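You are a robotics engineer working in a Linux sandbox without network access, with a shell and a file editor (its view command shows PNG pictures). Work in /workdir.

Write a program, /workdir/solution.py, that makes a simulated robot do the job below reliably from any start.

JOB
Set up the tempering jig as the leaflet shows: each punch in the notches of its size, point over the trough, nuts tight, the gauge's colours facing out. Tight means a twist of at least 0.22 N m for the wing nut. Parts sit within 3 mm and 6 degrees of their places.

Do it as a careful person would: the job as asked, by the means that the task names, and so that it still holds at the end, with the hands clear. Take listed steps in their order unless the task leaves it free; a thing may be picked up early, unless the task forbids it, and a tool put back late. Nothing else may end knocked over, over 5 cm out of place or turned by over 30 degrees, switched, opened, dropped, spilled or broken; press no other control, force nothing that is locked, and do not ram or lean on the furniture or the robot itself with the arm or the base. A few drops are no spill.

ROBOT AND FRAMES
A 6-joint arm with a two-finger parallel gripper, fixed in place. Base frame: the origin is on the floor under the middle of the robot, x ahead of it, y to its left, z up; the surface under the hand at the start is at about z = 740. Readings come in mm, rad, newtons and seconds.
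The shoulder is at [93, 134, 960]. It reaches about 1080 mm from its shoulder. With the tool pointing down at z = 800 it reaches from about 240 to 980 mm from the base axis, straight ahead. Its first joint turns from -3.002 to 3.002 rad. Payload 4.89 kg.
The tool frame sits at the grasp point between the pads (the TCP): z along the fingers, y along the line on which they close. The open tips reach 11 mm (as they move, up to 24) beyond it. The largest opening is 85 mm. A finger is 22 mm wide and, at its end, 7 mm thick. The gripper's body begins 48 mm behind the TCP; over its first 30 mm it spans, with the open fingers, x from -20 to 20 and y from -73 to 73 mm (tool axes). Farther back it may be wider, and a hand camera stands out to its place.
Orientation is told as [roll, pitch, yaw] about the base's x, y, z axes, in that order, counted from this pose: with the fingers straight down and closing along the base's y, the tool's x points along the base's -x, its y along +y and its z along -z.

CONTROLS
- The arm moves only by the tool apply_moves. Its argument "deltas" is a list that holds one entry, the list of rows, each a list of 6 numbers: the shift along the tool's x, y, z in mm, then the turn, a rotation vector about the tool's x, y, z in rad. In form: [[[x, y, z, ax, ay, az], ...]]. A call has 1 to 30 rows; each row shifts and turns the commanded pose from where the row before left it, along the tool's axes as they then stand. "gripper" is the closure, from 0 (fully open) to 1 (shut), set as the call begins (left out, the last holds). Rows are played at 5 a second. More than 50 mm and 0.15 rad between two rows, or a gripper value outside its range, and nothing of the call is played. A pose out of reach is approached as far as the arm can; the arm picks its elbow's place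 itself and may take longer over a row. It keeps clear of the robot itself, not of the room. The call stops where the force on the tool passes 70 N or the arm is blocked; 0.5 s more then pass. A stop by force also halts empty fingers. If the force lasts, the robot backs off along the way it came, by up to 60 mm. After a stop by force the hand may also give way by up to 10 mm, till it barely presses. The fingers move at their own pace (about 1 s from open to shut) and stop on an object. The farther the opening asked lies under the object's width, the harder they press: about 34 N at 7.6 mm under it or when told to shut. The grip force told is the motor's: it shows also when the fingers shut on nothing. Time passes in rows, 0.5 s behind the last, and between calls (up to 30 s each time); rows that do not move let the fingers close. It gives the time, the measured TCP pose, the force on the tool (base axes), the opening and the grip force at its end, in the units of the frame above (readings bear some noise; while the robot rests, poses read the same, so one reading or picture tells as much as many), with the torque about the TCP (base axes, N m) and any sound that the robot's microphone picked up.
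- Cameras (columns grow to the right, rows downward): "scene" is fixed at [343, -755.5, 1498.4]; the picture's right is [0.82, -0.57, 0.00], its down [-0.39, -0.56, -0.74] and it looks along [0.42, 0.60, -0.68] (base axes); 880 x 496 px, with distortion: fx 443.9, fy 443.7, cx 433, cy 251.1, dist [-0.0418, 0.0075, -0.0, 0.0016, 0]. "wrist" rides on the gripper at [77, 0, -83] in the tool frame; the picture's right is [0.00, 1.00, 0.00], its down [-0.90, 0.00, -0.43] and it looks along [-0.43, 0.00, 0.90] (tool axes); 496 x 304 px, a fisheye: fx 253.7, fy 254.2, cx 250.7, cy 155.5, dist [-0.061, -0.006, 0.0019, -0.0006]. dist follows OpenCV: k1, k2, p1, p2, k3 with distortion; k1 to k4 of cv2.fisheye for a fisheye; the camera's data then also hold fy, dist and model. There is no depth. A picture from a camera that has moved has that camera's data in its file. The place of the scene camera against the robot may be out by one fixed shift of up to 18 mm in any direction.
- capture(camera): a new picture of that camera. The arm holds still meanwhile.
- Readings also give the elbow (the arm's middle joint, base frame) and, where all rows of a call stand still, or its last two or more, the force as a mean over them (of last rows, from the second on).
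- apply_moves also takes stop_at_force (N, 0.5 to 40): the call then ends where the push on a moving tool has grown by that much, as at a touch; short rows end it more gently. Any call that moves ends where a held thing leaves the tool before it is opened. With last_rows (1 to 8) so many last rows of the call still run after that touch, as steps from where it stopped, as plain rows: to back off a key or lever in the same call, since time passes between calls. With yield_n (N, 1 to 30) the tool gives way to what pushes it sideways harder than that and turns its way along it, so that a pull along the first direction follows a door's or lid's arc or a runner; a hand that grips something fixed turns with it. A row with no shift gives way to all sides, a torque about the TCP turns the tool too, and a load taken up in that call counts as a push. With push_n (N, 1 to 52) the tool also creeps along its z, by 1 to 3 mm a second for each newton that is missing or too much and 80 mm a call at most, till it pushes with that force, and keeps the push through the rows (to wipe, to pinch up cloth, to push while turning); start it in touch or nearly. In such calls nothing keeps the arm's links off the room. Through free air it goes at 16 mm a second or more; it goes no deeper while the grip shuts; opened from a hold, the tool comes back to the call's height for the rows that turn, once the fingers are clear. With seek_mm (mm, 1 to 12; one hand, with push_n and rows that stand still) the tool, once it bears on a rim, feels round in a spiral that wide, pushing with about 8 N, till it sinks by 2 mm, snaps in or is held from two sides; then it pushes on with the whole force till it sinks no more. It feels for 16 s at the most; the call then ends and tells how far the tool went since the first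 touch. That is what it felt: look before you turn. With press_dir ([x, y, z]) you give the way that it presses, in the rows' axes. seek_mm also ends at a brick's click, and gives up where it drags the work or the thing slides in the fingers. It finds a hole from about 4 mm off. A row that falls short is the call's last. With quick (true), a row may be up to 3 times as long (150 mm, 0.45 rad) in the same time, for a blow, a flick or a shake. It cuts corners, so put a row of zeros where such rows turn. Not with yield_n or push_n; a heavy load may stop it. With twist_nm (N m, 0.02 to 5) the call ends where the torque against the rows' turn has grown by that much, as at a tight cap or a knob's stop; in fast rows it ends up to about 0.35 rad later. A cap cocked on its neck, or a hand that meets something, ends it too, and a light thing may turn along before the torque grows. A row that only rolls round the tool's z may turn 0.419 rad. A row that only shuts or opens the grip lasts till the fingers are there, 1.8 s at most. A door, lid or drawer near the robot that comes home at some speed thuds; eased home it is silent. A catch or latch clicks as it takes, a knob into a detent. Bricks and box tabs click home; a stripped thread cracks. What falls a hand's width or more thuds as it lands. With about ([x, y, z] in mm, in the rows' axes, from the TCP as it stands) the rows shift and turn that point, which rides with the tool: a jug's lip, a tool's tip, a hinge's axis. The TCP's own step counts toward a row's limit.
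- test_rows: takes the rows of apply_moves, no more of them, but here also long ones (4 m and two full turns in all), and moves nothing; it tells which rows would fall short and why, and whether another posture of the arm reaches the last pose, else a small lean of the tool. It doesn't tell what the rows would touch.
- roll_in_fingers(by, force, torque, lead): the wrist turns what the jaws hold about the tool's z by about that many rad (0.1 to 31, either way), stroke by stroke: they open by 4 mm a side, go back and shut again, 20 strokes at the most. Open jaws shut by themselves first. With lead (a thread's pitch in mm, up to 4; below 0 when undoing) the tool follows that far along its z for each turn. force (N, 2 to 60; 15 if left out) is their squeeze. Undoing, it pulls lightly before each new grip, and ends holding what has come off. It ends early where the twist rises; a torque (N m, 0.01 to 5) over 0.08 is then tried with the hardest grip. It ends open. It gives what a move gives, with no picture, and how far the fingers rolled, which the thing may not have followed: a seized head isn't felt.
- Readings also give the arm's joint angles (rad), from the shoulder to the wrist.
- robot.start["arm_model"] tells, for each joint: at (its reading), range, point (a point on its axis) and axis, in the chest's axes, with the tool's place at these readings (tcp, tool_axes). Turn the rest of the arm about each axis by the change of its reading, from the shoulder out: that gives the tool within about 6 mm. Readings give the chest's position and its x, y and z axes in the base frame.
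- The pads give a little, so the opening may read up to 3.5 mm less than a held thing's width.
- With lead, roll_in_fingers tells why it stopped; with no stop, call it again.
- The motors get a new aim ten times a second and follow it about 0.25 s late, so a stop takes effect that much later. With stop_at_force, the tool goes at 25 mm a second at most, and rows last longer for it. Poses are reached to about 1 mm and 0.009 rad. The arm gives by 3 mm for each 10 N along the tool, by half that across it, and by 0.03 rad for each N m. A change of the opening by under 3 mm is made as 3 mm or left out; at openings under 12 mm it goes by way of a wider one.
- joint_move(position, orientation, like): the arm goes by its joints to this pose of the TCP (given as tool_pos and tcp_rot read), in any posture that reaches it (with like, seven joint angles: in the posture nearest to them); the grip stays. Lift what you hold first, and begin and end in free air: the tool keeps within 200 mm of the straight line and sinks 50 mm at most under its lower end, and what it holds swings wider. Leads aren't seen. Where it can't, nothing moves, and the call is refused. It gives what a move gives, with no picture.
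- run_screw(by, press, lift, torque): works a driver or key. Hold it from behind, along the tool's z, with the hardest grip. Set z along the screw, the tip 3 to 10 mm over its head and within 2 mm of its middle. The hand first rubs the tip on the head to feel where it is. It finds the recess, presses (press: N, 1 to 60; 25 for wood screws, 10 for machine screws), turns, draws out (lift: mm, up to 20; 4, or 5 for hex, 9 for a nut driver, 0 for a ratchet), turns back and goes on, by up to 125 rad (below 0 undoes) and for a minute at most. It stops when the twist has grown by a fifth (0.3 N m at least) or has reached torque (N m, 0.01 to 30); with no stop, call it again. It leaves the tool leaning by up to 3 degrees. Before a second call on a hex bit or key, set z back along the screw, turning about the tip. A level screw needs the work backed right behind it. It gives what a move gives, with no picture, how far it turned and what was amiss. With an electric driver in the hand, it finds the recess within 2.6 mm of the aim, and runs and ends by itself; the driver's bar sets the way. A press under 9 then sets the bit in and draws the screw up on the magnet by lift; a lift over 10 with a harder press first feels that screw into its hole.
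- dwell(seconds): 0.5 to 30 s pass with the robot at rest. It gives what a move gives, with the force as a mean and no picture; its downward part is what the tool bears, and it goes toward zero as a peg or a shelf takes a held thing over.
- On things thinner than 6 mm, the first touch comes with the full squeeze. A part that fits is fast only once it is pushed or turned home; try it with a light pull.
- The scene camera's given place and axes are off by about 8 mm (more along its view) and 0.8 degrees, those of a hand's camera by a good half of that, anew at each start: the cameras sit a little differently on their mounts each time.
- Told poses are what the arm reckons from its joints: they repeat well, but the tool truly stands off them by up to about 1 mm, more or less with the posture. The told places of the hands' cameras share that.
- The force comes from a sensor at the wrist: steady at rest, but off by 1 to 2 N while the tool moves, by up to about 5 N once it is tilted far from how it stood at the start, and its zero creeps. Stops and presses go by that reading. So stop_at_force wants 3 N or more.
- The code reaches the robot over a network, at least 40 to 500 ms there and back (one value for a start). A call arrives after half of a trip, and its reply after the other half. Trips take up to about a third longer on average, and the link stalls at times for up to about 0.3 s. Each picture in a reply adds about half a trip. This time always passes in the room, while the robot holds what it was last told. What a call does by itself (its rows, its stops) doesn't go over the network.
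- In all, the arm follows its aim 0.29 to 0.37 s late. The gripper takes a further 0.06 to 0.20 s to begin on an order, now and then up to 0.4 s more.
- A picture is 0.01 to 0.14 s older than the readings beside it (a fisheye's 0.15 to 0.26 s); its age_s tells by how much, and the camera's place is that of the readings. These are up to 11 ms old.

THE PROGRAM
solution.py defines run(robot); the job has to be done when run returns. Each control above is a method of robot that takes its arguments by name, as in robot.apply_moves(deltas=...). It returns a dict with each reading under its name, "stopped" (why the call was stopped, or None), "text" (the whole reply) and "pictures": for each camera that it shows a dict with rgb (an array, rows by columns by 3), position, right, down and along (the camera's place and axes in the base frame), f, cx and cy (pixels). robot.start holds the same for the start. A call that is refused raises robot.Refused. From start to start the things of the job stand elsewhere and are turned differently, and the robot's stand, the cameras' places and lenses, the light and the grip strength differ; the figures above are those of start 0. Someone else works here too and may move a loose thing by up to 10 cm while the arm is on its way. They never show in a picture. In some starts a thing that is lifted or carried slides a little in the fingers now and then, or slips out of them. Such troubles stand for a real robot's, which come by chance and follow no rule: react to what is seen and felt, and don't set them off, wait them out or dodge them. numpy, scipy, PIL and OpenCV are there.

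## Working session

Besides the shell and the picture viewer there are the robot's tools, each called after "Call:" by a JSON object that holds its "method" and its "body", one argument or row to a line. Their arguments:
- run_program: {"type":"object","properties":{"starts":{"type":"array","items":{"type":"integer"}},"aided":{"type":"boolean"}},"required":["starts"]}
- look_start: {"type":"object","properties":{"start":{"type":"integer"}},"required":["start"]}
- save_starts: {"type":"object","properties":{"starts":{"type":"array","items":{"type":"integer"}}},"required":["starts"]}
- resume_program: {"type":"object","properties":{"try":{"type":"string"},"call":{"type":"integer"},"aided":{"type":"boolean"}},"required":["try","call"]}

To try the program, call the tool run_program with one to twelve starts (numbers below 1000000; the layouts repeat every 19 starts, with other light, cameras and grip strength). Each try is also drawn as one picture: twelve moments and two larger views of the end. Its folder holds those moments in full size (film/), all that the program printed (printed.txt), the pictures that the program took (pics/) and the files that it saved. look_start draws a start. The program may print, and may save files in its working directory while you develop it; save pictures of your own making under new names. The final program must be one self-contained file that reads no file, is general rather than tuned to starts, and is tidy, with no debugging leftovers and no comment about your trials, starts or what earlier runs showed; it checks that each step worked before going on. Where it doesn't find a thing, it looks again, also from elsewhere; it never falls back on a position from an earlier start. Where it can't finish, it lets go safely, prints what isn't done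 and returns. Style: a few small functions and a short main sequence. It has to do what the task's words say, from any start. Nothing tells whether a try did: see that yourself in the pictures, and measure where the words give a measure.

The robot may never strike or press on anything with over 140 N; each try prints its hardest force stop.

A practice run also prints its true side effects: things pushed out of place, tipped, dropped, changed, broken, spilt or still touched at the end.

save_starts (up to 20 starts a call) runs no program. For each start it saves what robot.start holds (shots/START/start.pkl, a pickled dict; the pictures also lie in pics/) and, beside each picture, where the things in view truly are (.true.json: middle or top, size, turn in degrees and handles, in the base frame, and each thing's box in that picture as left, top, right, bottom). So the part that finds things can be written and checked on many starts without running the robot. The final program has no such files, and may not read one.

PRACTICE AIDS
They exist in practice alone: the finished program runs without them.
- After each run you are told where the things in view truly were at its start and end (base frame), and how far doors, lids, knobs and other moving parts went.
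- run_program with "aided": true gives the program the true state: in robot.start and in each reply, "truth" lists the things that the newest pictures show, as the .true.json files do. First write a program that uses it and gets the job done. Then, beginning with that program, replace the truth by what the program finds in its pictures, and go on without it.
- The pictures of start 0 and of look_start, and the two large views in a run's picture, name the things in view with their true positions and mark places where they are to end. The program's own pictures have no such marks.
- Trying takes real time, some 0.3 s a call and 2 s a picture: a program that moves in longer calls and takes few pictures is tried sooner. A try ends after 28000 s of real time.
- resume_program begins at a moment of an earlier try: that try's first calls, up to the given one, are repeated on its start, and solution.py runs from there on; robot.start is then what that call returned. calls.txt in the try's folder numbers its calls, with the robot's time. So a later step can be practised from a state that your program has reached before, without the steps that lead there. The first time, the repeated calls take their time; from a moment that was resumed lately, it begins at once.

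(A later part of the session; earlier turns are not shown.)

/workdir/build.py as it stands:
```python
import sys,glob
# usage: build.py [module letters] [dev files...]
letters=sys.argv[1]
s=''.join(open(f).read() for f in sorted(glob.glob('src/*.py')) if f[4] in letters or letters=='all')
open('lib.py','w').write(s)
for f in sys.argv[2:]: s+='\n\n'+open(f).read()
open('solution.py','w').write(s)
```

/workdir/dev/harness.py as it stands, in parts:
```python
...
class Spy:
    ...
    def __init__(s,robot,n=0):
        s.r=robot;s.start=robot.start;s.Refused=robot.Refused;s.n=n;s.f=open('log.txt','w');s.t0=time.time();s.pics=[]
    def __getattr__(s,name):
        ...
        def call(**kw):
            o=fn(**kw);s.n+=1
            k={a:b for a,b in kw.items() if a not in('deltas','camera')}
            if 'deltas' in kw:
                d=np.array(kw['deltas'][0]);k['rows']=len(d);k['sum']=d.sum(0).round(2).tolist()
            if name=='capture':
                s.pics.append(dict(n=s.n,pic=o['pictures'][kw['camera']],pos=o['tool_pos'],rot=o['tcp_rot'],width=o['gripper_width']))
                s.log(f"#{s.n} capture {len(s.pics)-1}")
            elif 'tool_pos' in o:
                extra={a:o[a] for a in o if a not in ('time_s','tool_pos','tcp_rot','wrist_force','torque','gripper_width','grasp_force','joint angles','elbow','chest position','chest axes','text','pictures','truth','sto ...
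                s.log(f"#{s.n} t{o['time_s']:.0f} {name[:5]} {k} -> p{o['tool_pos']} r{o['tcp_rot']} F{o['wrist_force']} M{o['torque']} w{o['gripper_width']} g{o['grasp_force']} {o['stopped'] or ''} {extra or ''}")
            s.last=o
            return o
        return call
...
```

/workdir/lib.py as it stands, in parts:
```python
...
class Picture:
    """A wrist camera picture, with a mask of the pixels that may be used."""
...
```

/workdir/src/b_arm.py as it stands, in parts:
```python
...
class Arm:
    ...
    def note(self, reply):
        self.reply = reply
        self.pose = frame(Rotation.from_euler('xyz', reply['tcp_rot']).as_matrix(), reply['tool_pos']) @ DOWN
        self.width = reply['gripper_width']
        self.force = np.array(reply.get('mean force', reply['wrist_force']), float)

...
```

Call:
{"method": "run_program", "body": {
  "starts": [0,2]
}}

```text
start 0: the program crashed; ended at 4 s after 2 calls; force stops 0; side effects: none; picture: runs/010_start0/film.png
truly, at the start (base frame, mm): tempering jig base middle [695.0, -55.0, 784.0], turned -90.0 degrees; firebrick strip middle [718.0, 150.0, 748.0], turned 1.0 degrees; copper comb middle [719.0, 191.0, 749.0], turned -1.0 degrees; steel comb middle [710.0, 250.0, 757.0], turned 0.0 degrees; quench trough middle [840.0, -45.0, 748.0], turned -90.0 degrees; small hardened punch middle [816.0, -335.0, 748.0], turned -82.0 degrees; medium hardened punch middle [378.0, -166.0, 749.0], turned 22.0 degrees; large hardened punch middle [739.0, -291.0, 751.0], turned -98.0 degrees; large hardened punch middle [639.0, -309.0, 751.0], turned -86.0 degrees; medium hardened punch middle [955.0, -322.0, 749.0], turned 3.0 degrees; small hardened punch middle [688.0, -284.0, 748.0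], turned -90.0 degrees; clamp bar middle [602.0, 325.0, 751.0], turned 179.0 degrees; spacer sleeve middle [985.0, -434.0, 762.0], turned 98.0 degrees; brass collar middle [541.0, -333.0, 744.0], turned 109.0 degrees; spacer sleeve middle [627.0, -430.0, 762.0], turned 41.0 degrees; brass collar middle [514.0, -197.0, 744.0], turned 161.0 degrees
truly, at the end (base frame, mm): tempering jig base middle [695.0, -55.0, 784.0], turned -90.0 degrees; firebrick strip middle [718.0, 150.0, 748.0], turned 1.0 degrees; copper comb middle [719.0, 191.0, 749.0], turned -1.0 degrees; steel comb middle [710.0, 250.0, 757.0], turned 0.0 degrees; quench trough middle [840.0, -45.0, 748.0], turned -90.0 degrees; small hardened punch middle [816.0, -335.0, 748.0], turned -82.0 degrees; medium hardened punch middle [378.0, -166.0, 749.0], turned 22.0 degrees; large hardened punch middle [739.0, -291.0, 751.0], turned -98.0 degrees; large hardened punch middle [639.0, -309.0, 751.0], turned -86.0 degrees; medium hardened punch middle [955.0, -322.0, 749.0], turned 3.0 degrees; small hardened punch middle [688.0, -284.0, 748.0], turned -90.0 degrees; clamp bar middle [602.0, 325.0, 751.0], turned 179.0 degrees; spacer sleeve middle [985.0, -434.0, 762.0], turned 98.0 degrees; brass collar middle [541.0, -333.0, 744.0], turned 109.0 degrees; spacer sleeve middle [627.0, -430.0, 762.0], turned 41.0 degrees; brass collar middle [514.0, -197.0, 744.0], turned 161.0 degrees
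Traceback (most recent call last):
  File "solution.py", line 1215, in run
    b.take_stock();save_state(b,'s0');L([(t.kind.name,round(t.merit,2)) for t in b.things],b.jig.pose[:3,3])
    ~~~~~~~~~~~~^^
  File "solution.py", line 1122, in take_stock
    survey = self.tour(SURVEY)
  File "solution.py", line 1110, in tour
    return [self.snap() for pose in poses if posture(pose) and self.arm.follow([pose], rest=2)]
            ~~~~~~~~~^^
  File "solution.py", line 1105, in snap
    self.arm.note(self.arm.robot.capture(camera='wrist'))
                  ~~~~~~~~~~~~~~~~~~~~~~^^^^^^^^^^^^^^^^
  File "solution.py", line 1152, in call
    s.pics.append(dict(n=s.n,pic=o['pictures'][kw['camera']],pos=o['tool_pos'],rot=o['tcp_rot'],width=o['gripper_width']))
                                                                 ~^^^^^^^^^^^^
KeyError: 'tool_pos'

start 2: the program crashed; ended at 4 s after 2 calls; force stops 0; side effects: none; picture: runs/010_start2/film.png
truly, at the start (base frame, mm): tempering jig base middle [595.0, -5.0, 784.0], turned -90.0 degrees; firebrick strip middle [510.0, 199.0, 748.0], turned -3.0 degrees; copper comb middle [681.0, 271.0, 749.0], turned 3.0 degrees; steel comb middle [616.0, 337.0, 757.0], turned 5.0 degrees; quench trough middle [740.0, 37.0, 748.0], turned -90.0 degrees; small hardened punch middle [642.0, -282.0, 748.0], turned -81.0 degrees; medium hardened punch middle [854.0, -327.0, 749.0], turned -10.0 degrees; large hardened punch middle [286.0, -72.0, 751.0], turned 170.0 degrees; large hardened punch middle [559.0, -262.0, 751.0], turned -91.0 degrees; medium hardened punch middle [712.0, -258.0, 749.0], turned -105.0 degrees; small hardened punch middle [463.0, -57.0, 748.0], turned 95.0 degrees; clamp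 bar middle [682.0, 405.0, 751.0], turned -173.0 degrees; spacer sleeve middle [625.0, -377.0, 762.0], turned -134.0 degrees; brass collar middle [463.0, -161.0, 744.0], turned 123.0 degrees; spacer sleeve middle [458.0, -502.0, 762.0], turned -16.0 degrees; brass collar middle [521.0, -392.0, 744.0], turned 166.0 degrees
truly, at the end (base frame, mm): tempering jig base middle [595.0, -5.0, 784.0], turned -90.0 degrees; firebrick strip middle [510.0, 199.0, 748.0], turned -3.0 degrees; copper comb middle [681.0, 271.0, 749.0], turned 3.0 degrees; steel comb middle [616.0, 337.0, 757.0], turned 5.0 degrees; quench trough middle [740.0, 37.0, 748.0], turned -90.0 degrees; small hardened punch middle [642.0, -282.0, 748.0], turned -81.0 degrees; medium hardened punch middle [854.0, -327.0, 749.0], turned -10.0 degrees; large hardened punch middle [286.0, -72.0, 751.0], turned 170.0 degrees; large hardened punch middle [559.0, -262.0, 751.0], turned -91.0 degrees; medium hardened punch middle [712.0, -258.0, 749.0], turned -105.0 degrees; small hardened punch middle [463.0, -57.0, 748.0], turned 95.0 degrees; clamp bar middle [682.0, 405.0, 751.0], turned -173.0 degrees; spacer sleeve middle [625.0, -377.0, 762.0], turned -134.0 degrees; brass collar middle [463.0, -161.0, 744.0], turned 123.0 degrees; brass collar middle [521.0, -392.0, 744.0], turned 166.0 degrees; heat cover middle [684.0, 530.0, 756.0], turned 5.0 degrees
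Traceback (most recent call last):
  File "solution.py", line 1215, in run
    b.take_stock();save_state(b,'s0');L([(t.kind.name,round(t.merit,2)) for t in b.things],b.jig.pose[:3,3])
    ~~~~~~~~~~~~^^
  File "solution.py", line 1122, in take_stock
    survey = self.tour(SURVEY)
  File "solution.py", line 1110, in tour
    return [self.snap() for pose in poses if posture(pose) and self.arm.follow([pose], rest=2)]
            ~~~~~~~~~^^
  File "solution.py", line 1105, in snap
    self.arm.note(self.arm.robot.capture(camera='wrist'))
                  ~~~~~~~~~~~~~~~~~~~~~~^^^^^^^^^^^^^^^^
  File "solution.py", line 1152, in call
    s.pics.append(dict(n=s.n,pic=o['pictures'][kw['camera']],pos=o['tool_pos'],rot=o['tcp_rot'],width=o['gripper_width']))
                                                                 ~^^^^^^^^^^^^
KeyError: 'tool_pos'
```

```bash
cd /workdir; python - <<'EOF'
p='src/h_bench.py';s=open(p).read()
s=s.replace('''        self.arm.note(self.arm.robot.capture(camera='wrist'))
        return Picture(self.arm.reply['pictures']['wrist'], self.arm.pose, self.arm.width, self.camera)''','''        shot = self.arm.robot.capture(camera='wrist')['pictures']['wrist']
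        return Picture(shot, self.arm.pose, self.arm.width, self.camera)''')
open(p,'w').write(s)
p='dev/harness.py';s=open(p).read()
s=s.replace("pos=o['tool_pos'],rot=o['tcp_rot'],width=o['gripper_width']))","pos=s.last['tool_pos'],rot=s.last['tcp_rot'],width=s.last['gripper_width']))")
s=s.replace("            s.last=o\n","                s.last=o\n").replace("s.pics=[]","s.pics=[];s.last=s.start")
open(p,'w').write(s)
EOF
python build.py all dev/harness.py dev/exp3.py; python -c "import solution"
```

```text
(no output)
```

Call:
{"method": "run_program", "body": {
  "starts": [0,2],
  "aided": true
}}

```text
start 0: the program ran to its end; ended at 658 s after 287 calls; force stops 0; side effects: none; picture: runs/011_start0/film.png
truly, at the start (base frame, mm): tempering jig base middle [695.0, -55.0, 784.0], turned -90.0 degrees; firebrick strip middle [718.0, 150.0, 748.0], turned 1.0 degrees; copper comb middle [719.0, 191.0, 749.0], turned -1.0 degrees; steel comb middle [710.0, 250.0, 757.0], turned 0.0 degrees; quench trough middle [840.0, -45.0, 748.0], turned -90.0 degrees; small hardened punch middle [816.0, -335.0, 748.0], turned -82.0 degrees; medium hardened punch middle [378.0, -166.0, 749.0], turned 22.0 degrees; large hardened punch middle [739.0, -291.0, 751.0], turned -98.0 degrees; large hardened punch middle [639.0, -309.0, 751.0], turned -86.0 degrees; medium hardened punch middle [955.0, -322.0, 749.0], turned 3.0 degrees; small hardened punch middle [688.0, -284.0, 748.0], turned -90.0 degrees; clamp bar middle [602.0, 325.0, 751.0], turned 179.0 degrees; spacer sleeve middle [985.0, -434.0, 762.0], turned 98.0 degrees; brass collar middle [541.0, -333.0, 744.0], turned 109.0 degrees; spacer sleeve middle [627.0, -430.0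, 762.0], turned 41.0 degrees; brass collar middle [514.0, -197.0, 744.0], turned 161.0 degrees
truly, at the end (base frame, mm): tempering jig base middle [695.0, -55.0, 784.0], turned -90.0 degrees; firebrick strip middle [752.0, -55.0, 758.0], turned 90.0 degrees; copper comb middle [753.0, -56.0, 775.0], turned 90.0 degrees; steel comb middle [708.0, -55.0, 767.0], turned 90.0 degrees; quench trough middle [654.0, -56.0, 758.0], turned -90.0 degrees; small hardened punch middle [721.0, 40.0, 785.0], turned 180.0 degrees; medium hardened punch middle [719.0, -112.0, 783.0], turned 180.0 degrees; large hardened punch middle [717.0, -37.0, 782.0], turned 180.0 degrees; large hardened punch middle [716.0, -75.0, 782.0], turned 179.0 degrees; medium hardened punch middle [720.0, 2.0, 783.0], turned 180.0 degrees; small hardened punch middle [722.0, -151.0, 785.0], turned 180.0 degrees; clamp bar middle [726.0, -56.0, 804.0], turned -90.0 degrees; spacer sleeve middle [725.0, 80.0, 772.0], turned 23.0 degrees; brass collar middle [726.0, 80.0, 806.0], turned -177.0 degrees; spacer sleeve middle [726.0, -190.0, 772.0], turned 158.0 degrees; brass collar middle [540.0, -136.0, 744.0], turned 166.0 degrees

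start 2: the program ran to its end; ended at 548 s after 294 calls; force stops 0; side effects: none; picture: runs/011_start2/film.png
truly, at the start (base frame, mm): tempering jig base middle [595.0, -5.0, 784.0], turned -90.0 degrees; firebrick strip middle [510.0, 199.0, 748.0], turned -3.0 degrees; copper comb middle [681.0, 271.0, 749.0], turned 3.0 degrees; steel comb middle [616.0, 337.0, 757.0], turned 5.0 degrees; quench trough middle [740.0, 37.0, 748.0], turned -90.0 degrees; small hardened punch middle [642.0, -282.0, 748.0], turned -81.0 degrees; medium hardened punch middle [854.0, -327.0, 749.0], turned -10.0 degrees; large hardened punch middle [286.0, -72.0, 751.0], turned 170.0 degrees; large hardened punch middle [559.0, -262.0, 751.0], turned -91.0 degrees; medium hardened punch middle [712.0, -258.0, 749.0], turned -105.0 degrees; small hardened punch middle [463.0, -57.0, 748.0], turned 95.0 degrees; clamp bar middle [682.0, 405.0, 751.0], turned -173.0 degrees; spacer sleeve middle [625.0, -377.0, 762.0], turned -134.0 degrees; brass collar middle [463.0, -161.0, 744.0], turned 123.0 degrees; spacer sleeve middle [458.0, -502.0, 762.0], turned -16.0 degrees; brass collar middle [521.0, -392.0, 744.0], turned 166.0 degrees
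truly, at the end (base frame, mm): tempering jig base middle [595.0, -5.0, 784.0], turned -90.0 degrees; copper comb middle [653.0, -5.0, 775.0], turned -90.0 degrees; steel comb middle [609.0, -5.0, 767.0], turned -90.0 degrees; quench trough middle [553.0, -5.0, 758.0], turned 90.0 degrees; small hardened punch middle [621.0, 90.0, 785.0], turned -180.0 degrees; medium hardened punch middle [618.0, 52.0, 783.0], turned -180.0 degrees; large hardened punch middle [617.0, -24.0, 782.0], turned 180.0 degrees; large hardened punch middle [616.0, 14.0, 782.0], turned 180.0 degrees; medium hardened punch middle [619.0, -62.0, 783.0], turned -180.0 degrees; small hardened punch middle [623.0, -100.0, 785.0], turned -179.0 degrees; clamp bar middle [625.0, -4.0, 805.0], turned -90.0 degrees; spacer sleeve middle [625.0, 130.0, 772.0], turned -90.0 degrees; brass collar middle [626.0, 130.0, 806.0], turned 76.0 degrees; heat cover middle [684.0, 530.0, 756.0], turned 5.0 degrees; dial thermometer middle [850.0, -376.0, 753.0], turned 115.0 degrees; temper colour gauge middle [381.0, 64.0, 754.0], turned -125.0 degrees
```

```bash
cd /workdir; grep -v '#' runs/011_start0/log.txt | cut -c1-330
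```

```text
[98] STATE s0 call 47
[98] [('jig', np.float64(0.59)), ('block', np.float64(0.67)), ('leaflet', np.float64(0.59)), ('rack', np.float64(0.53)), ('pickets', 1.0), ('brick', np.float64(0.84)), ('bar', np.float64(0.79)), ('trough', np.float64(0.72)), ('cover', np.float64(0.65)), ('copper comb', np.float64(0.6)), ('steel comb', np.float64(0.52)), ('gauge'
[98] == trough True 3 17.0 [  0.   -25.5   28.85]
[109] relook [ 0.95  0.78 -0.1   0.   -0.   -1.57] 0.6186258775899699
[111] at grasp [-0.    0.26  0.81  2.01  1.99 -5.55]
[118] held change [ 0.04 -0.22  0.02  1.03 -1.57  0.16] 0.7816141451580283
[118] jig change [ 0.27  0.27 -0.   -0.    0.    0.63] 0.531714253175826
[119] hover err [-0.28 -0.58  7.91 -3.79 -0.52 -4.66]
[121] touch err [ 0.16 -0.08  0.09 -0.78  3.46  0.35]
[124] after [ -0.    -0.95   0.95 -16.17   0.46  -2.42] 0.8332125870216676
[124] STATE s1 call 62
[124] == brick True 20 28.0 [28.    0.   28.72]
[127] relook [-0.04  0.14  0.04 -0.   -0.   -1.99] 0.9197349355283939
[128] at grasp [-0.19  0.27  0.08 -2.99 -3.01  5.38]
[136] held change [ 0.08 -0.21 -0.79 -0.39 -3.26 -0.71] 0.876496280048504
[136] jig change [-0.08  0.35 -0.   -0.    0.   -1.29] 0.6933755288866077
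[137] hover err [ 0.5   0.42 27.01 -4.79 -5.52 -1.66]
[139] touch err [-0.23  0.07 -0.01 -0.78  4.47 -1.64]
[143] after [-0.83 -0.07  1.48 -0.58  6.22 -2.42] 0.7442824220736072
[143] STATE s2 call 77
[143] == steel comb True 11 25.0 [ 0.   -0.   33.95]
[145] relook [-0.51 -0.26  0.07  0.   -0.   -1.69] 0.801610950578133
[147] at grasp [-0.02 -0.07  0.07  2.    0.    3.67]
[154] held change [-0.15 -0.16 -0.45 -0.45 -1.39 -0.19] 0.6686136102241754
[154] jig change [ 0.24  0.2  -0.    0.    0.    1.06] 0.5520868700614014
[155] hover err [ 0.82 -0.68 17.93  3.22 -0.52 -1.64]
[158] touch err [-1.05  0.27 -0.06 -1.78  6.48  0.36]
[163] after [-0.77 -0.21  0.46  2.53  2.51 -1.34] 0.701555643301188
[163] STATE s3 call 92
[163] == copper comb True 20 34.0 [ 0.    0.   26.72]
[165] relook [-0.23 -0.2   0.1  -0.   -0.   -1.66] 0.7908556905140924
[167] at grasp [0.2  0.28 0.94 3.   3.   0.02]
[175] held change [ 0.24 -0.05 -0.43 -0.02  1.38  0.76] 0.6332134736461477
[175] jig change [-0.3   0.5  -0.    0.    0.    0.55] 0.7184531270642781
[176] hover err [ 0.72  0.14 11.18  1.23 -7.53  1.35]
[178] touch err [-0.01 -0.22  0.18 -1.78  4.47  2.37]
[181] after [ 0.07 -0.17 -0.44  1.13 -2.68 -3.35] 0.5783876956957271
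[181] STATE s4 call 107
[182] == small punch True 16 30.0 [-6.   -0.   20.87]
[183] relook [ 0.2  -0.14 -0.    0.   -0.   -8.44] 0.7170319777339506
[185] at grasp [-0.7   0.36  0.03  3.    3.    1.96]
[192] held change [ 0.47  0.23 -0.31  0.4  -1.09  0.19] 0.7005255397718118
[192] jig change [ 0.24 -0.18  0.   -0.    0.    0.75] 0.5430279664139483
[193] hover err [-0.11  3.61 16.84  4.48 -0.81  1.95]
[195] touch err [-0.23  0.24  1.08  4.47  1.15  1.55]
[198] after [-0.16  0.75  0.82 -2.7   1.7   2.55] 0.6405074389716452
[198] STATE s5 call 122
[198] == small punch True 16 30.0 [-6.    0.   20.87]
[201] relook [ 0.14  0.13 -0.01 -0.   -0.   -1.57] 0.7188148525530369
[202] at grasp [ 0.09  0.11  0.69  3.98 -5.01 -7.19]
[209] held change [ 0.8   0.54  0.07  1.01 -1.45 -0.76] 0.6546973031635048
[209] jig change [-0.1   0.43 -0.   -0.   -0.   -0.96] 0.7034869106909482
[210] hover err [-0.47 -3.08 16.9  -2.5   3.98 -5.14]
[212] touch err [-0.17  0.47  0.8  -2.52  0.21  3.28]
[215] after [-0.   -0.4   0.57  1.42  1.53  1.45] 0.7357457289756355
[215] STATE s6 call 137
[215] == medium punch True 19 33.0 [-8.5   0.   17.76]
[218] relook [ 0.28 -0.02 -0.02 -0.   -0.   -1.84] 0.5920495433221753
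[220] at grasp [ 0.58 -0.02  0.04  0.   -0.    3.63]
[227] held change [-0.58  0.27 -0.44  0.56 -6.32  0.47] 0.6263671142793331
[227] jig change [ 0.13 -0.22  0.    0.    0.    0.41] 0.6250182114294323
[228] hover err [-0.57  0.45 20.39 -3.53 -5.21 -4.87]
[230] touch err [0.23 0.43 0.34 1.47 1.78 3.15]
[233] after [-0.51 -0.23  0.83  0.63 -1.42  1.61] 0.7261619558597986
[233] STATE s7 call 152
[234] == medium punch True 19 33.0 [-13.21   0.    21.01]
[238] relook [-0.11  0.43 -0.01  0.   -0.    4.03] 0.5882375485787817
[239] at grasp [-0.46  0.09  0.34 -5.12  0.47  0.69]
[249] held change [ 0.84  0.45 -0.38  1.04 -5.32 -0.54] 0.6788838446858141
[249] jig change [ 0.02  0.31 -0.    0.   -0.   -0.65] 0.7189549104670061
[250] hover err [-0.27  0.22 19.76 -5.44  2.75  5.94]
[252] touch err [ 0.36 -0.04  3.63  1.48 -2.22 -2.85]
[261] 0.721, 0.0, 1.442, 1.99, 1.606, -0.188]
elbow: [337.2, -45.1, 1278.9]
joints allow a turn about the tool's z of: [3.142, -2.793]
the tool went since the first touch: [0.8, 0.4, 0.0]
chest position: [0.1, -0.1, 960.2]
chest axes: [[1.0, 0.0, -0.0001], [0.0, 1.0, 0.0], [0.0001, 0.0, 1.0]]
stopped in row 3: it sank and bears again, or is held from two sides; the commanded pose is now the measured one
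[261] seek err [-0.64  0.35 -0.07  3.45 -2.22  7.5 ]
[264] after [ 0.17 -0.43  1.36  1.06  2.97  3.14] 0.7288113927576394
[264] STATE s8 call 171
[265] == large punch True 22 36.0 [-11.     0.    17.62]
[267] relook [ 1.04  0.13  0.01  0.   -0.   -4.2 ] 0.7226414271708258
[269] at grasp [ 0.11 -0.07  0.35 -2.    0.   -1.21]
[275] held change [-0.36  0.56  0.09  1.18  1.67  0.79] 0.5562508094645279
[275] jig change [-0.07  0.07 -0.   -0.    0.   -0.63] 0.6735440507367849
[277] hover err [-0.05  0.29 22.48 -2.52 -4.21 -1.86]
[279] touch err [-0.14  0.23  0.01  3.48  2.78 -1.85]
[283] after [-0.29 -0.26  0.48  2.43  0.05 -2.01] 0.6942931938585437
[283] STATE s9 call 186
[283] == large punch True 22 36.0 [-11.     0.    17.62]
[285] relook [ 1.39  0.1   0.01 -0.    0.   -1.5 ] 0.6923194129599318
[287] at grasp [-1.16 -0.66  0.28  5.    2.   -0.95]
[294] held change [-0.77  0.45  0.03  1.19  2.09  2.11] 0.597100771654992
[294] jig change [ 0.31  0.28 -0.   -0.   -0.   -0.34] 0.7281738511042706
[295] hover err [-0.    0.01 22.88  4.48  2.78 -1.85]
[296] touch err [-0.68  0.13  6.08  4.48  2.78 -1.85]
[311] 0, 1.614, 2.264, 1.552, -0.257]
elbow: [313.1, -60.8, 1296.0]
joints allow a turn about the tool's z of: [3.316, -2.793]
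the tool went since the first touch: [0.7, -1.2, 0.0]
chest position: [0.1, -0.1, 960.2]
chest axes: [[1.0, -0.0001, -0.0001], [0.0001, 1.0, 0.0], [0.0001, 0.0, 1.0]]
stopped in row 3: it sank and bears again, or is held from two sides; the commanded pose is now the measured one
[311] seek err [ -1.17   1.3    0.45 -17.53  -3.15  -6.92]
[315] after [-0.06  0.28  1.07  0.9   1.19 -7.74] 0.6962184575201887
[315] STATE s10 call 203
[316] == sleeve True 18 32.0 [ 0.   0.  48.8]
[319] relook [-0.41  0.23  0.02 -0.   -0.   -4.24] 0.7023507714561071
[320] at grasp [-0.71 -0.08 -1.01 -1.    2.   -3.33]
[328] held change [-0.39  0.1  -0.25 -0.01  0.67  0.  ] 0.5364724500224429
[328] jig change [ 0.09 -0.13  0.    0.    0.    0.5 ] 0.6447127374534665
[329] hover err [ 0.93  0.02 81.47 -0.83 -1.09  5.54]
[336] touch err [ 0.08  0.12  0.18 -1.81 -1.33 -3.46]
[340] after [ 0.39 -0.56  0.75  3.01 -0.81 -0.14] 0.86287545683604
[340] STATE s11 call 219
[340] == sleeve True 18 32.0 [-5.06  2.92 49.11]
[342] relook [ 0.86 -0.38  0.02 -0.   -0.   -9.15] 0.46365020785082145
[343] at grasp [ 0.63 -0.85  0.43  1.39  5.58 -6.3 ]
[351] held change [ 0.79  0.01 -0.29 -0.26  2.91  0.16] 0.5973076478496454
[351] jig change [ 0.3   1.14 -0.    0.   -0.    1.23] 0.5675011349566909
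[351] hover err [ 0.2   0.04 81.48 -3.04 -4.55 -2.55]
[354] touch err [ 0.17 -0.09 57.57 -2.04 -2.82 -2.56]
[372] 0.745, 0.0, 1.541, 2.227, 2.082, 1.684]
elbow: [346.1, 37.1, 1272.9]
joints allow a turn about the tool's z of: [1.222, -4.712]
the tool went since the first touch: [0.4, 0.3, -0.1]
chest position: [0.0, -0.2, 960.2]
chest axes: [[1.0, -0.0002, 0.0], [0.0002, 1.0, 0.0], [0.0, 0.0, 1.0]]
stopped in row 3: it sank and bears again, or is held from two sides; the commanded pose is now the measured one
[372] seek err [-0.16  0.24 -0.18 -0.58  6.73  7.46]
[376] after [-0.49  1.08  0.25 -0.31 -0.93 -0.14] 0.6386896206691749
[376] STATE s12 call 236
[376] == bar True 10.6 24.6 [ 0.    0.   32.95]
[380] relook [-0.51  0.14 -0.02 -0.   -0.   -0.21] 0.6391366832494644
[382] at grasp [-0.06 -0.38  0.92 -2.   -2.    1.99]
[392] held change [-0.11  0.03 -0.31 -0.08  7.52  1.56] 0.8290561215645744
[392] jig change [-0.19  0.56 -0.   -0.   -0.   -0.95] 0.7412283753831912
[394] hover err [-0.22  0.21 38.76 -0.78  2.48 -7.05]
[397] touch err [-1.1  -0.04  0.46 -0.78  6.47  1.96]
[402] after [ 0.15 -0.42  1.78  4.64  2.09  0.72] 0.8185179178056171
[402] STATE s13 call 253
[402] == collar True 23 37.0 [-0.   -0.   25.57]
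[404] relook [ 0.17  0.1   0.02 -0.    0.    3.82] 0.8492303441151458
[406] at grasp [-0.07  0.37 -0.14 -0.    0.    1.76]
[416] held change [ 0. -0. -0.  0.  0. -0.] 0.0
[416] jig change [-0.08  0.26 -0.    0.    0.    0.55] 0.6534811365707576
[417] hover err [ 0.59  0.09 32.09  6.46  4.36  4.35]
[419] touch err [ 0.5  -0.15 26.29  4.73  3.35  4.35]
[443] .17, 3.78, 7.84]
torque: [0.04, 0.05, -0.01]
gripper_width: 0.0
grasp_force: 27.3
joint angles: [-0.471, 0.63, 0.0, 1.503, 2.135, 1.566, -2.042]
elbow: [286.1, -107.1, 1302.9]
joints allow a turn about the tool's z of: [5.061, -0.873]
the tool went since the first touch: [3.7, 1.0, 0.0]
chest position: [-0.2, 0.1, 960.2]
chest axes: [[1.0, 0.0, 0.0002], [0.0, 1.0, -0.0002], [-0.0002, 0.0002, 1.0]]
[443] seek err [-2.27  2.41 26.48  0.78  2.21  0.35]
[448] after [-0.11  1.12 -0.2  -0.07  0.07  0.02] 0.3435744542293154
[448] STATE s14 call 271
[448] == collar True 23 37.0 [ 0.    0.   25.57]
[453] relook [ 0.13  0.34  0.01 -0.    0.    6.38] 0.8450361757012972
[454] at grasp [ 0.42  0.21  0.37 -4.    1.99  2.59]
[461] held change [-0.05  0.03 -0.02  0.08 -1.23  0.  ] 0.7572195910298284
[461] jig change [-0.25  0.43 -0.   -0.   -0.   -2.02] 0.618744834953597
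[462] hover err [-0.06 -0.18 31.8   2.21  4.19  1.95]
[465] touch err [ 0.11 -0.32  0.59 -0.83 -3.86 -7.07]
[468] after [ 0.14 -0.39  0.36 -1.11  3.55  0.  ] 0.6544498483095167
[468] STATE s15 call 287
```

View /workdir/runs/011_start0/film.png

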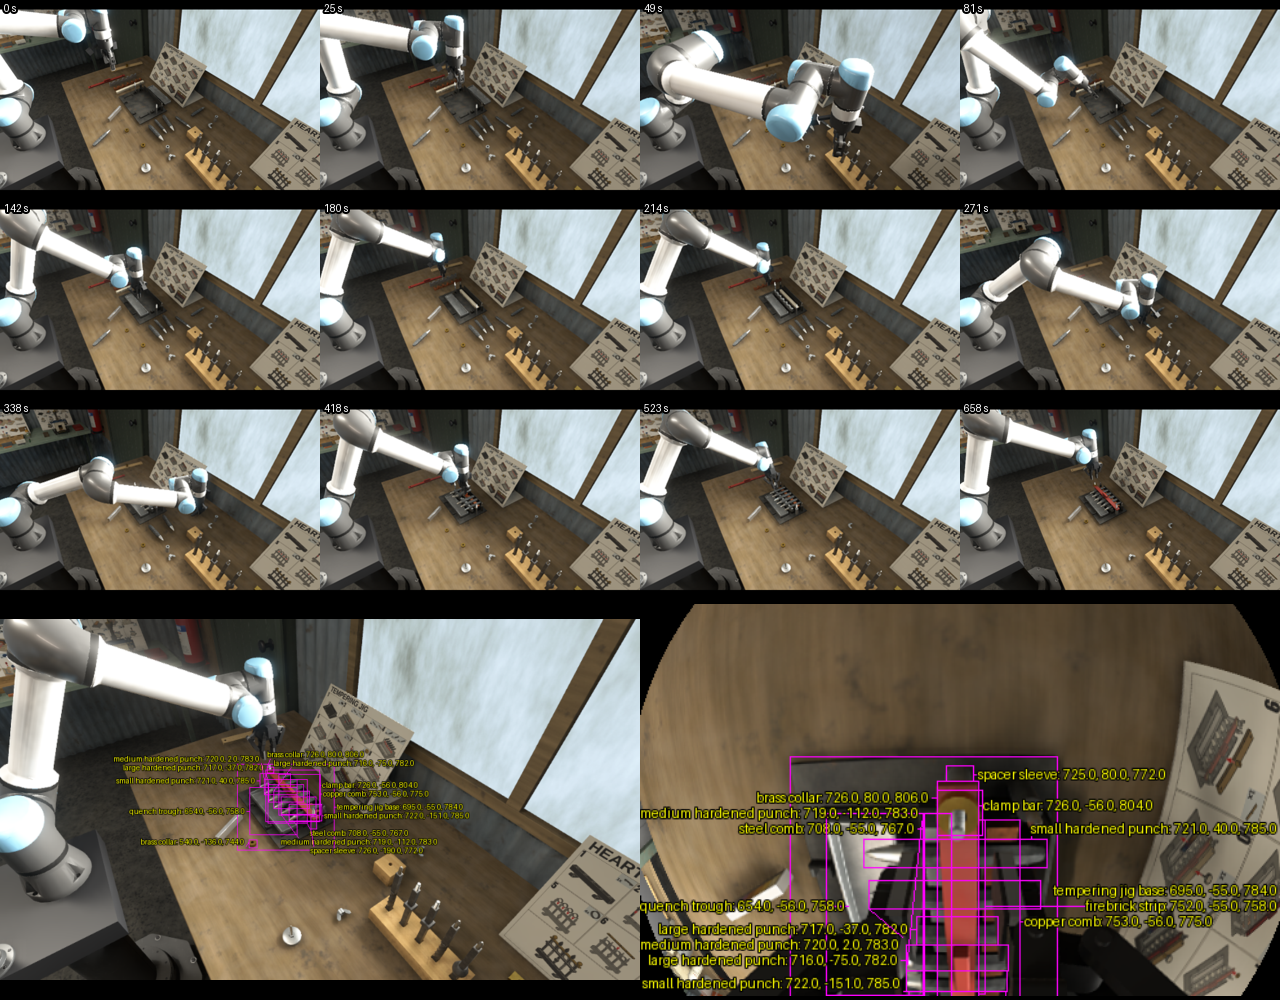

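```bash
cd /workdir; awk '/STATE s13/,/STATE s14/' runs/011_start0/log.txt | grep -E '#|==' | cut -c1-330; echo; awk '/STATE s2 /,/STATE s3 /' runs/011_start0/log.txt | grep -E '#|==' | cut -c1-330; grep -E 'touch err|seek err|==|relook|held' runs/011_start2/log.txt | cut -c1-100
```

```text
[402] == collar True 23 37.0 [-0.   -0.   25.57]
[404] #254 t575 apply {'gripper': 0.5647058823529412, 'rows': 13, 'sum': [-210.8, -121.71, 55.57, 0.01, 0.0, 1.05]} -> p[514.0, -197.2, 826.3] r[0.0, 0.0, -2.621] F[-0.4, -0.3, 0.4] M[0.02, -0.04, 0.04] w36.4 g0.1  {'mean force': [-0.24, -0.57, -0.06], "joints allow a turn about the tool's z of": [1.047, -4.887]}
[404] #255 capture 91
[405] #256 t576 apply {'rows': 1, 'sum': [0.24, -0.27, 20.04, 0.0, -0.0, -0.0]} -> p[513.8, -196.9, 805.9] r[-0.002, 0.0, -2.621] F[-0.5, -0.3, 0.3] M[0.04, -0.06, 0.01] w36.4 g0.0  {"joints allow a turn about the tool's z of": [1.047, -4.887]}
[406] #257 t579 apply {'stop_at_force': 6, 'rows': 9, 'sum': [0.27, 0.13, 39.64, -0.0, -0.0, -0.0]} -> p[514.2, -197.2, 766.4] r[0.0, 0.0, -2.621] F[-0.3, -0.5, 0.2] M[0.07, -0.02, 0.03] w36.4 g0.0  {"joints allow a turn about the tool's z of": [1.047, -4.887]}
[407] #258 t581 apply {'gripper': 1.0, 'rows': 3, 'sum': [0.0, 0.0, 0.0, 0.0, 0.0, 0.0]} -> p[514.2, -197.2, 766.5] r[0.0, 0.0, -2.621] F[-0.4, -0.2, 0.5] M[0.03, -0.03, 0.02] w0.0 g27.1  {'mean force': [-0.32, -0.33, 0.29], "joints allow a turn about the tool's z of": [1.047, -4.887]}
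[408] #259 capture 92
[409] #260 t583 apply {'rows': 3, 'sum': [0.0, 0.0, -12.0, 0.0, 0.0, -0.0]} -> p[514.1, -197.2, 778.4] r[0.0, 0.0, -2.621] F[-0.4, -0.1, -0.4] M[0.0, -0.04, 0.0] w0.0 g27.8  {"joints allow a turn about the tool's z of": [1.047, -4.887]}
[413] #261 t590 apply {'rows': 30, 'sum': [-60.34, 77.46, -108.92, -0.0, 0.0, -3.63]} -> p[698.0, -188.9, 887.6] r[0.002, 0.0, 1.018] F[-0.5, -0.3, 0.0] M[0.02, -0.07, 0.0] w0.0 g27.9  {"joints allow a turn about the tool's z of": [4.538, -1.396]}
[415] #262 t593 apply {'rows': 8, 'sum': [-10.43, -25.86, 20.03, 0.0, -0.0, -0.56]} -> p[726.6, -188.2, 867.5] r[0.003, 0.0, 1.574] F[-0.5, -0.1, 0.3] M[0.0, -0.07, 0.03] w0.0 g26.9  {'mean force': [-0.26, -0.22, 0.01], "joints allow a turn about the tool's z of": [5.061, -0.873]}
[416] #263 capture 93
[417] #264 t595 apply {'rows': 3, 'sum': [1.68, 0.63, 9.08, 0.0, -0.0, 0.0]} -> p[725.5, -190.5, 858.5] r[-0.009, -0.002, 1.575] F[-0.6, 0.1, 0.3] M[-0.04, -0.07, 0.01] w0.0 g27.5  {"joints allow a turn about the tool's z of": [5.061, -0.873]}
[419] #265 t598 apply {'stop_at_force': 4, 'rows': 19, 'sum': [-0.55, -0.28, 35.09, -0.01, 0.0, 0.0]} -> p[725.4, -190.3, 852.7] r[-0.007, -0.002, 1.575] F[-0.3, 0.0, 0.6] M[-0.03, -0.04, 0.02] w0.0 g27.5 stopped in row 6: the force on the tool changed by as much as was asked; the commanded pose now lies on the row's line, as fa
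[421] #266 capture 94
[443] #267 t616 apply {'push_n': 10, 'seek_mm': 3, 'press_dir': [0.001999998666666933, 0.006999928833592391, 0.9999735001497079], 'rows': 3, 'sum': [0.0, 0.0, 0.0, 0.0, 0.0, 0.0]} -> p[729.1, -189.2, 852.9] r[-0.003, -0.003, 1.571] F[-2.1, 5.5, 7.6] M[0.04, 0.05, -0.01] w0.0 g27.3  {'mean force': [-2.17, 3.78, 7.84], "joints all
[444] #268 capture 95
[446] #269 t619 apply {'gripper': 0.6705882352941177, 'rows': 3, 'sum': [0.0, 0.0, 0.0, 0.0, 0.0, 0.0]} -> p[729.0, -189.2, 852.9] r[-0.002, -0.005, 1.571] F[0.0, -0.3, 0.0] M[0.05, 0.01, 0.01] w28.0 g0.1  {'mean force': [0.01, 0.0, 0.41], "joints allow a turn about the tool's z of": [5.061, -0.873]}
[447] #270 t621 apply {'rows': 6, 'sum': [-0.0, -0.0, -55.0, 0.0, 0.0, -0.0]} -> p[729.2, -191.0, 904.4] r[-0.002, -0.005, 1.571] F[-0.5, 0.1, -0.1] M[-0.02, -0.05, 0.01] w28.0 g0.1  {'mean force': [-0.39, 0.1, -0.09], "joints allow a turn about the tool's z of": [5.061, -0.873]}
[448] #271 capture 96

[143] == steel comb True 11 25.0 [ 0.   -0.   33.95]
[145] #78 t178 apply {'gripper': 0.7058823529411764, 'rows': 18, 'sum': [-163.28, 192.94, -0.8, -0.0, -0.0, 1.57]} -> p[711.6, 251.5, 834.8] r[-0.002, 0.0, 0.003] F[-0.3, -0.4, 0.2] M[0.05, -0.06, 0.02] w24.8 g0.2  {'mean force': [0.04, -0.31, -0.25], "joints allow a turn about the tool's z of": [2.793, -3.142]}
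[145] #79 capture 33
[146] #80 t180 apply {'rows': 1, 'sum': [0.52, -0.89, 20.13, -0.0, 0.0, 0.0]} -> p[711.0, 250.4, 814.6] r[-0.002, 0.002, -0.005] F[-0.3, -0.3, 0.4] M[0.04, -0.04, 0.03] w24.8 g0.0  {"joints allow a turn about the tool's z of": [2.793, -3.142]}
[147] #81 t182 apply {'stop_at_force': 6, 'rows': 9, 'sum': [-0.13, 0.21, 39.93, -0.0, -0.0, -0.0]} -> p[711.1, 250.5, 774.6] r[-0.002, 0.0, -0.005] F[-0.1, -0.3, 0.9] M[0.03, -0.01, 0.02] w24.8 g0.0  {"joints allow a turn about the tool's z of": [2.793, -3.142]}
[148] #82 t185 apply {'gripper': 1.0, 'rows': 3, 'sum': [0.0, 0.0, 0.0, 0.0, 0.0, 0.0]} -> p[711.1, 250.5, 774.9] r[0.0, -0.002, -0.001] F[0.2, -1.3, 2.4] M[0.01, 0.36, 0.05] w10.8 g33.8  {'mean force': [-0.12, -0.9, 1.12], "joints allow a turn about the tool's z of": [2.793, -3.142]}
[149] #83 capture 34
[150] #84 t187 apply {'rows': 3, 'sum': [-0.02, 0.0, -12.0, 0.0, 0.0, 0.0]} -> p[710.9, 250.2, 786.5] r[0.0, 0.0, -0.001] F[-0.3, -0.4, -6.0] M[0.05, -0.03, 0.0] w10.8 g33.7  {"joints allow a turn about the tool's z of": [2.793, -3.142]}
[153] #85 t192 apply {'rows': 21, 'sum': [182.62, -205.53, -26.95, -0.0, -0.0, -1.57]} -> p[709.1, -55.1, 812.4] r[0.0, -0.004, 1.569] F[-0.3, -0.6, -5.2] M[0.06, -0.04, 0.02] w10.8 g33.5  {'mean force': [0.27, -0.51, -6.09], "joints allow a turn about the tool's z of": [4.887, -1.047]}
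[154] #86 capture 35
[155] #87 t194 apply {'rows': 3, 'sum': [-0.19, 0.07, 8.43, 0.0, 0.0, -0.0]} -> p[709.8, -54.1, 802.9] r[0.002, -0.004, 1.569] F[-0.1, -0.1, -5.1] M[0.0, -0.03, 0.03] w10.8 g33.6  {"joints allow a turn about the tool's z of": [4.887, -1.047]}
[158] #88 t198 apply {'stop_at_force': 4, 'rows': 12, 'sum': [0.85, 0.76, 20.93, 0.0, 0.0, -0.0]} -> p[708.7, -55.7, 784.9] r[-0.003, 0.003, 1.571] F[-0.1, -0.6, -4.8] M[0.07, 0.0, 0.02] w10.8 g34.1 stopped in row 12: the force on the tool changed by as much as was asked; the commanded pose now lies on the row's line, as far alo
[158] #89 capture 36
[161] #90 t200 apply {'gripper': 0.8117647058823529, 'rows': 3, 'sum': [0.0, 0.0, 0.0, 0.0, 0.0, 0.0]} -> p[708.9, -55.7, 785.2] r[-0.005, 0.003, 1.571] F[-0.2, -0.5, 0.5] M[0.06, -0.03, 0.02] w15.6 g0.1  {'mean force': [-0.28, -0.38, -0.5], "joints allow a turn about the tool's z of": [4.887, -1.047]}
[161] #91 t202 apply {'rows': 6, 'sum': [0.0, 0.0, -55.0, 0.0, 0.0, 0.0]} -> p[708.5, -55.3, 840.3] r[-0.005, 0.003, 1.571] F[-0.3, -0.6, -0.4] M[0.07, -0.03, -0.01] w15.6 g0.1  {'mean force': [-0.17, -0.4, -0.1], "joints allow a turn about the tool's z of": [4.887, -1.047]}
[163] #92 capture 37
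[92] == trough True 54 68.0 [-0.   0.  29.5]
[104] relook [-0.41 -0.41 -0.02  0.    0.   -0.74] 0.8054892311930509
[114] held change [-0.15 -0.16 -0.73  0.11  6.    1.55] 0.5739532367058698
[117] touch err [ 0.07 -0.05  0.1   1.47  0.98  0.47]
[120] == brick True 20 34.0 [ 0.    0.   28.72]
[122] relook [-0.12  0.11  0.02 -0.   -0.   -0.41] 0.9438839429394191
[129] held change [-0.    0.3  -0.46  0.51  0.53 -1.05] 0.8566519610837291
[132] touch err [-0.2  -0.4  -0.44  0.53  8.02 -1.93]
[136] == steel comb True 11 25.0 [-0.    0.   33.95]
[140] relook [ 0.27  0.2   0.04 -0.    0.   -0.84] 0.8631742414331702
[148] held change [ 0.28 -0.1  -0.29  0.56  6.22 -1.48] 0.7860725947352537
[151] touch err [ 0.19  0.2   0.29  2.47 -2.02 -1.53]
[154] == copper comb True 20 34.0 [-0.    0.   26.72]
[156] relook [ 0.42  0.13  0.   -0.    0.    1.23] 0.7812074664466903
[165] held change [ 0.34  0.1   0.11  0.4  -3.74  2.42] 0.6103011869489815
[167] touch err [-0.36  0.25  0.09 -2.53  2.97  0.07]
[171] == small punch True 16 30.0 [-6.    0.   20.87]
[173] relook [ 0.25 -0.24  0.01 -0.   -0.    0.22] 0.7570776575624162
[180] held change [-0.26  0.09  0.11  0.51  0.5  -1.38] 0.7299154271183986
[182] touch err [-0.52  0.52  0.93 -2.98 -0.89 -1.98]
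[186] == small punch True 16 30.0 [-6.    0.   20.87]
[188] relook [-0.71  0.2  -0.   -0.    0.   -9.  ] 0.7328517929005481
[196] held change [-0.27  0.46 -0.29  0.91 -1.19 -1.88] 0.5993283949752849
[199] touch err [-0.11  0.11  0.73  1.02  2.63 -1.02]
[202] == medium punch True 19 33.0 [-8.5   0.   17.76]
[204] relook [ 0.06  0.09  0.01  0.    0.   -1.6 ] 0.8022187164563618
[211] held change [ 0.12  0.19 -0.17  0.58  1.08 -1.35] 0.6753426451349198
[214] touch err [ 0.32 -0.    0.53  0.02  0.47  3.28]
[218] == medium punch False 19 33.0 [-24.5    0.    17.76]
[221] relook [ 1.04  0.15  0.   -0.    0.   -0.52] 0.7122934088421016
[231] held change [ 0.04 -0.07  0.13 -0.37 -2.23  1.07] 0.6385311588929131
[233] touch err [ 0.09 -0.66  0.27 -0.    1.    0.01]
[236] == medium punch True 19 33.0 [-8.5   0.   17.76]
[239] relook [-1.44 -0.84 -0.01 -0.   -0.   -2.1 ] 0.5655796239565434
[248] held change [ 1.04  0.46 -0.34  0.95  1.83  0.24] 0.649788160646849
[251] touch err [-0.15 -0.05  0.17  4.02 -2.53  1.28]
[254] == large punch True 22 36.0 [-16.65   0.    18.54]
[256] relook [-0.01 -0.26 -0.01  0.    0.    0.3 ] 0.6041003472626998
[263] held change [ 0.5   0.33 -0.31  1.13 -1.79 -0.25] 0.666026367119846
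[266] touch err [ 0.23  0.34  0.35 -1.75  6.48 -0.08]
[269] == large punch True 22 36.0 [-11.     0.    17.62]
[272] relook [-0.39  0.23 -0.01  0.   -0.   -1.09] 0.7537697899515522
[280] held change [-0.02  0.21 -0.43  0.49 -1.29  0.81] 0.6485796618366323
[283] touch err [-0.11  0.48  0.03  0.02 -2.54  0.28]
[287] == sleeve True 18 32.0 [-0.  -0.  48.8]
[289] relook [ 0.28  0.02  0.01 -0.   -0.   24.3 ] 0.775735115439004
[296] held change [-0.12  0.07 -0.24 -0.28 -1.66 -0.  ] 0.6335373123837401
[303] touch err [ 0.22 -0.58  0.48 -2.65 -4.14 -0.32]
[307] == sleeve True 18 32.0 [ 0.   0.  48.8]
[309] relook [ 0.32 -0.13  0.01 -0.   -0.   24.89] 0.6758104777821021
[316] held change [-0.41 -0.03 -0.21  0.24  6.83 -0.01] 0.6297891541051753
[323] touch err [ 0.52 -0.33 -0.29  0.94 -2.2  -3.13]
[326] == bar True 10.6 24.6 [ 0.    0.   32.95]
[328] relook [-0.45 -0.06  0.04  0.    0.    0.42] 0.7784008088312955
[339] held change [0.6  0.02 0.03 0.13 4.53 0.85] 0.810245599255072
[342] touch err [ 0.35 -0.15  0.98 -0.48  2.03 -4.93]
[346] == collar True 23 37.0 [-0.   -0.   25.57]
[348] relook [  0.2   -0.01  -0.    -0.     0.   -26.48] 0.7599136401940276
[358] held change [-0.66 -0.01 -0.03 -0.02  1.16  0.  ] 0.7056643037733954
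[363] touch err [-0.03  0.53  1.66 -6.3   3.04 -1.53]
[366] == collar True 23 37.0 [-0.    0.   25.57]
[368] relook [ 0.57  0.21  0.01 -0.   -0.   -9.04] 0.8670550530740544
[376] held change [-0.07  0.04  0.01 -0.05 -1.91  0.  ] 0.7507903762617982
[379] touch err [ 0.27  0.81  0.92  1.48  0.98 -1.93]
```

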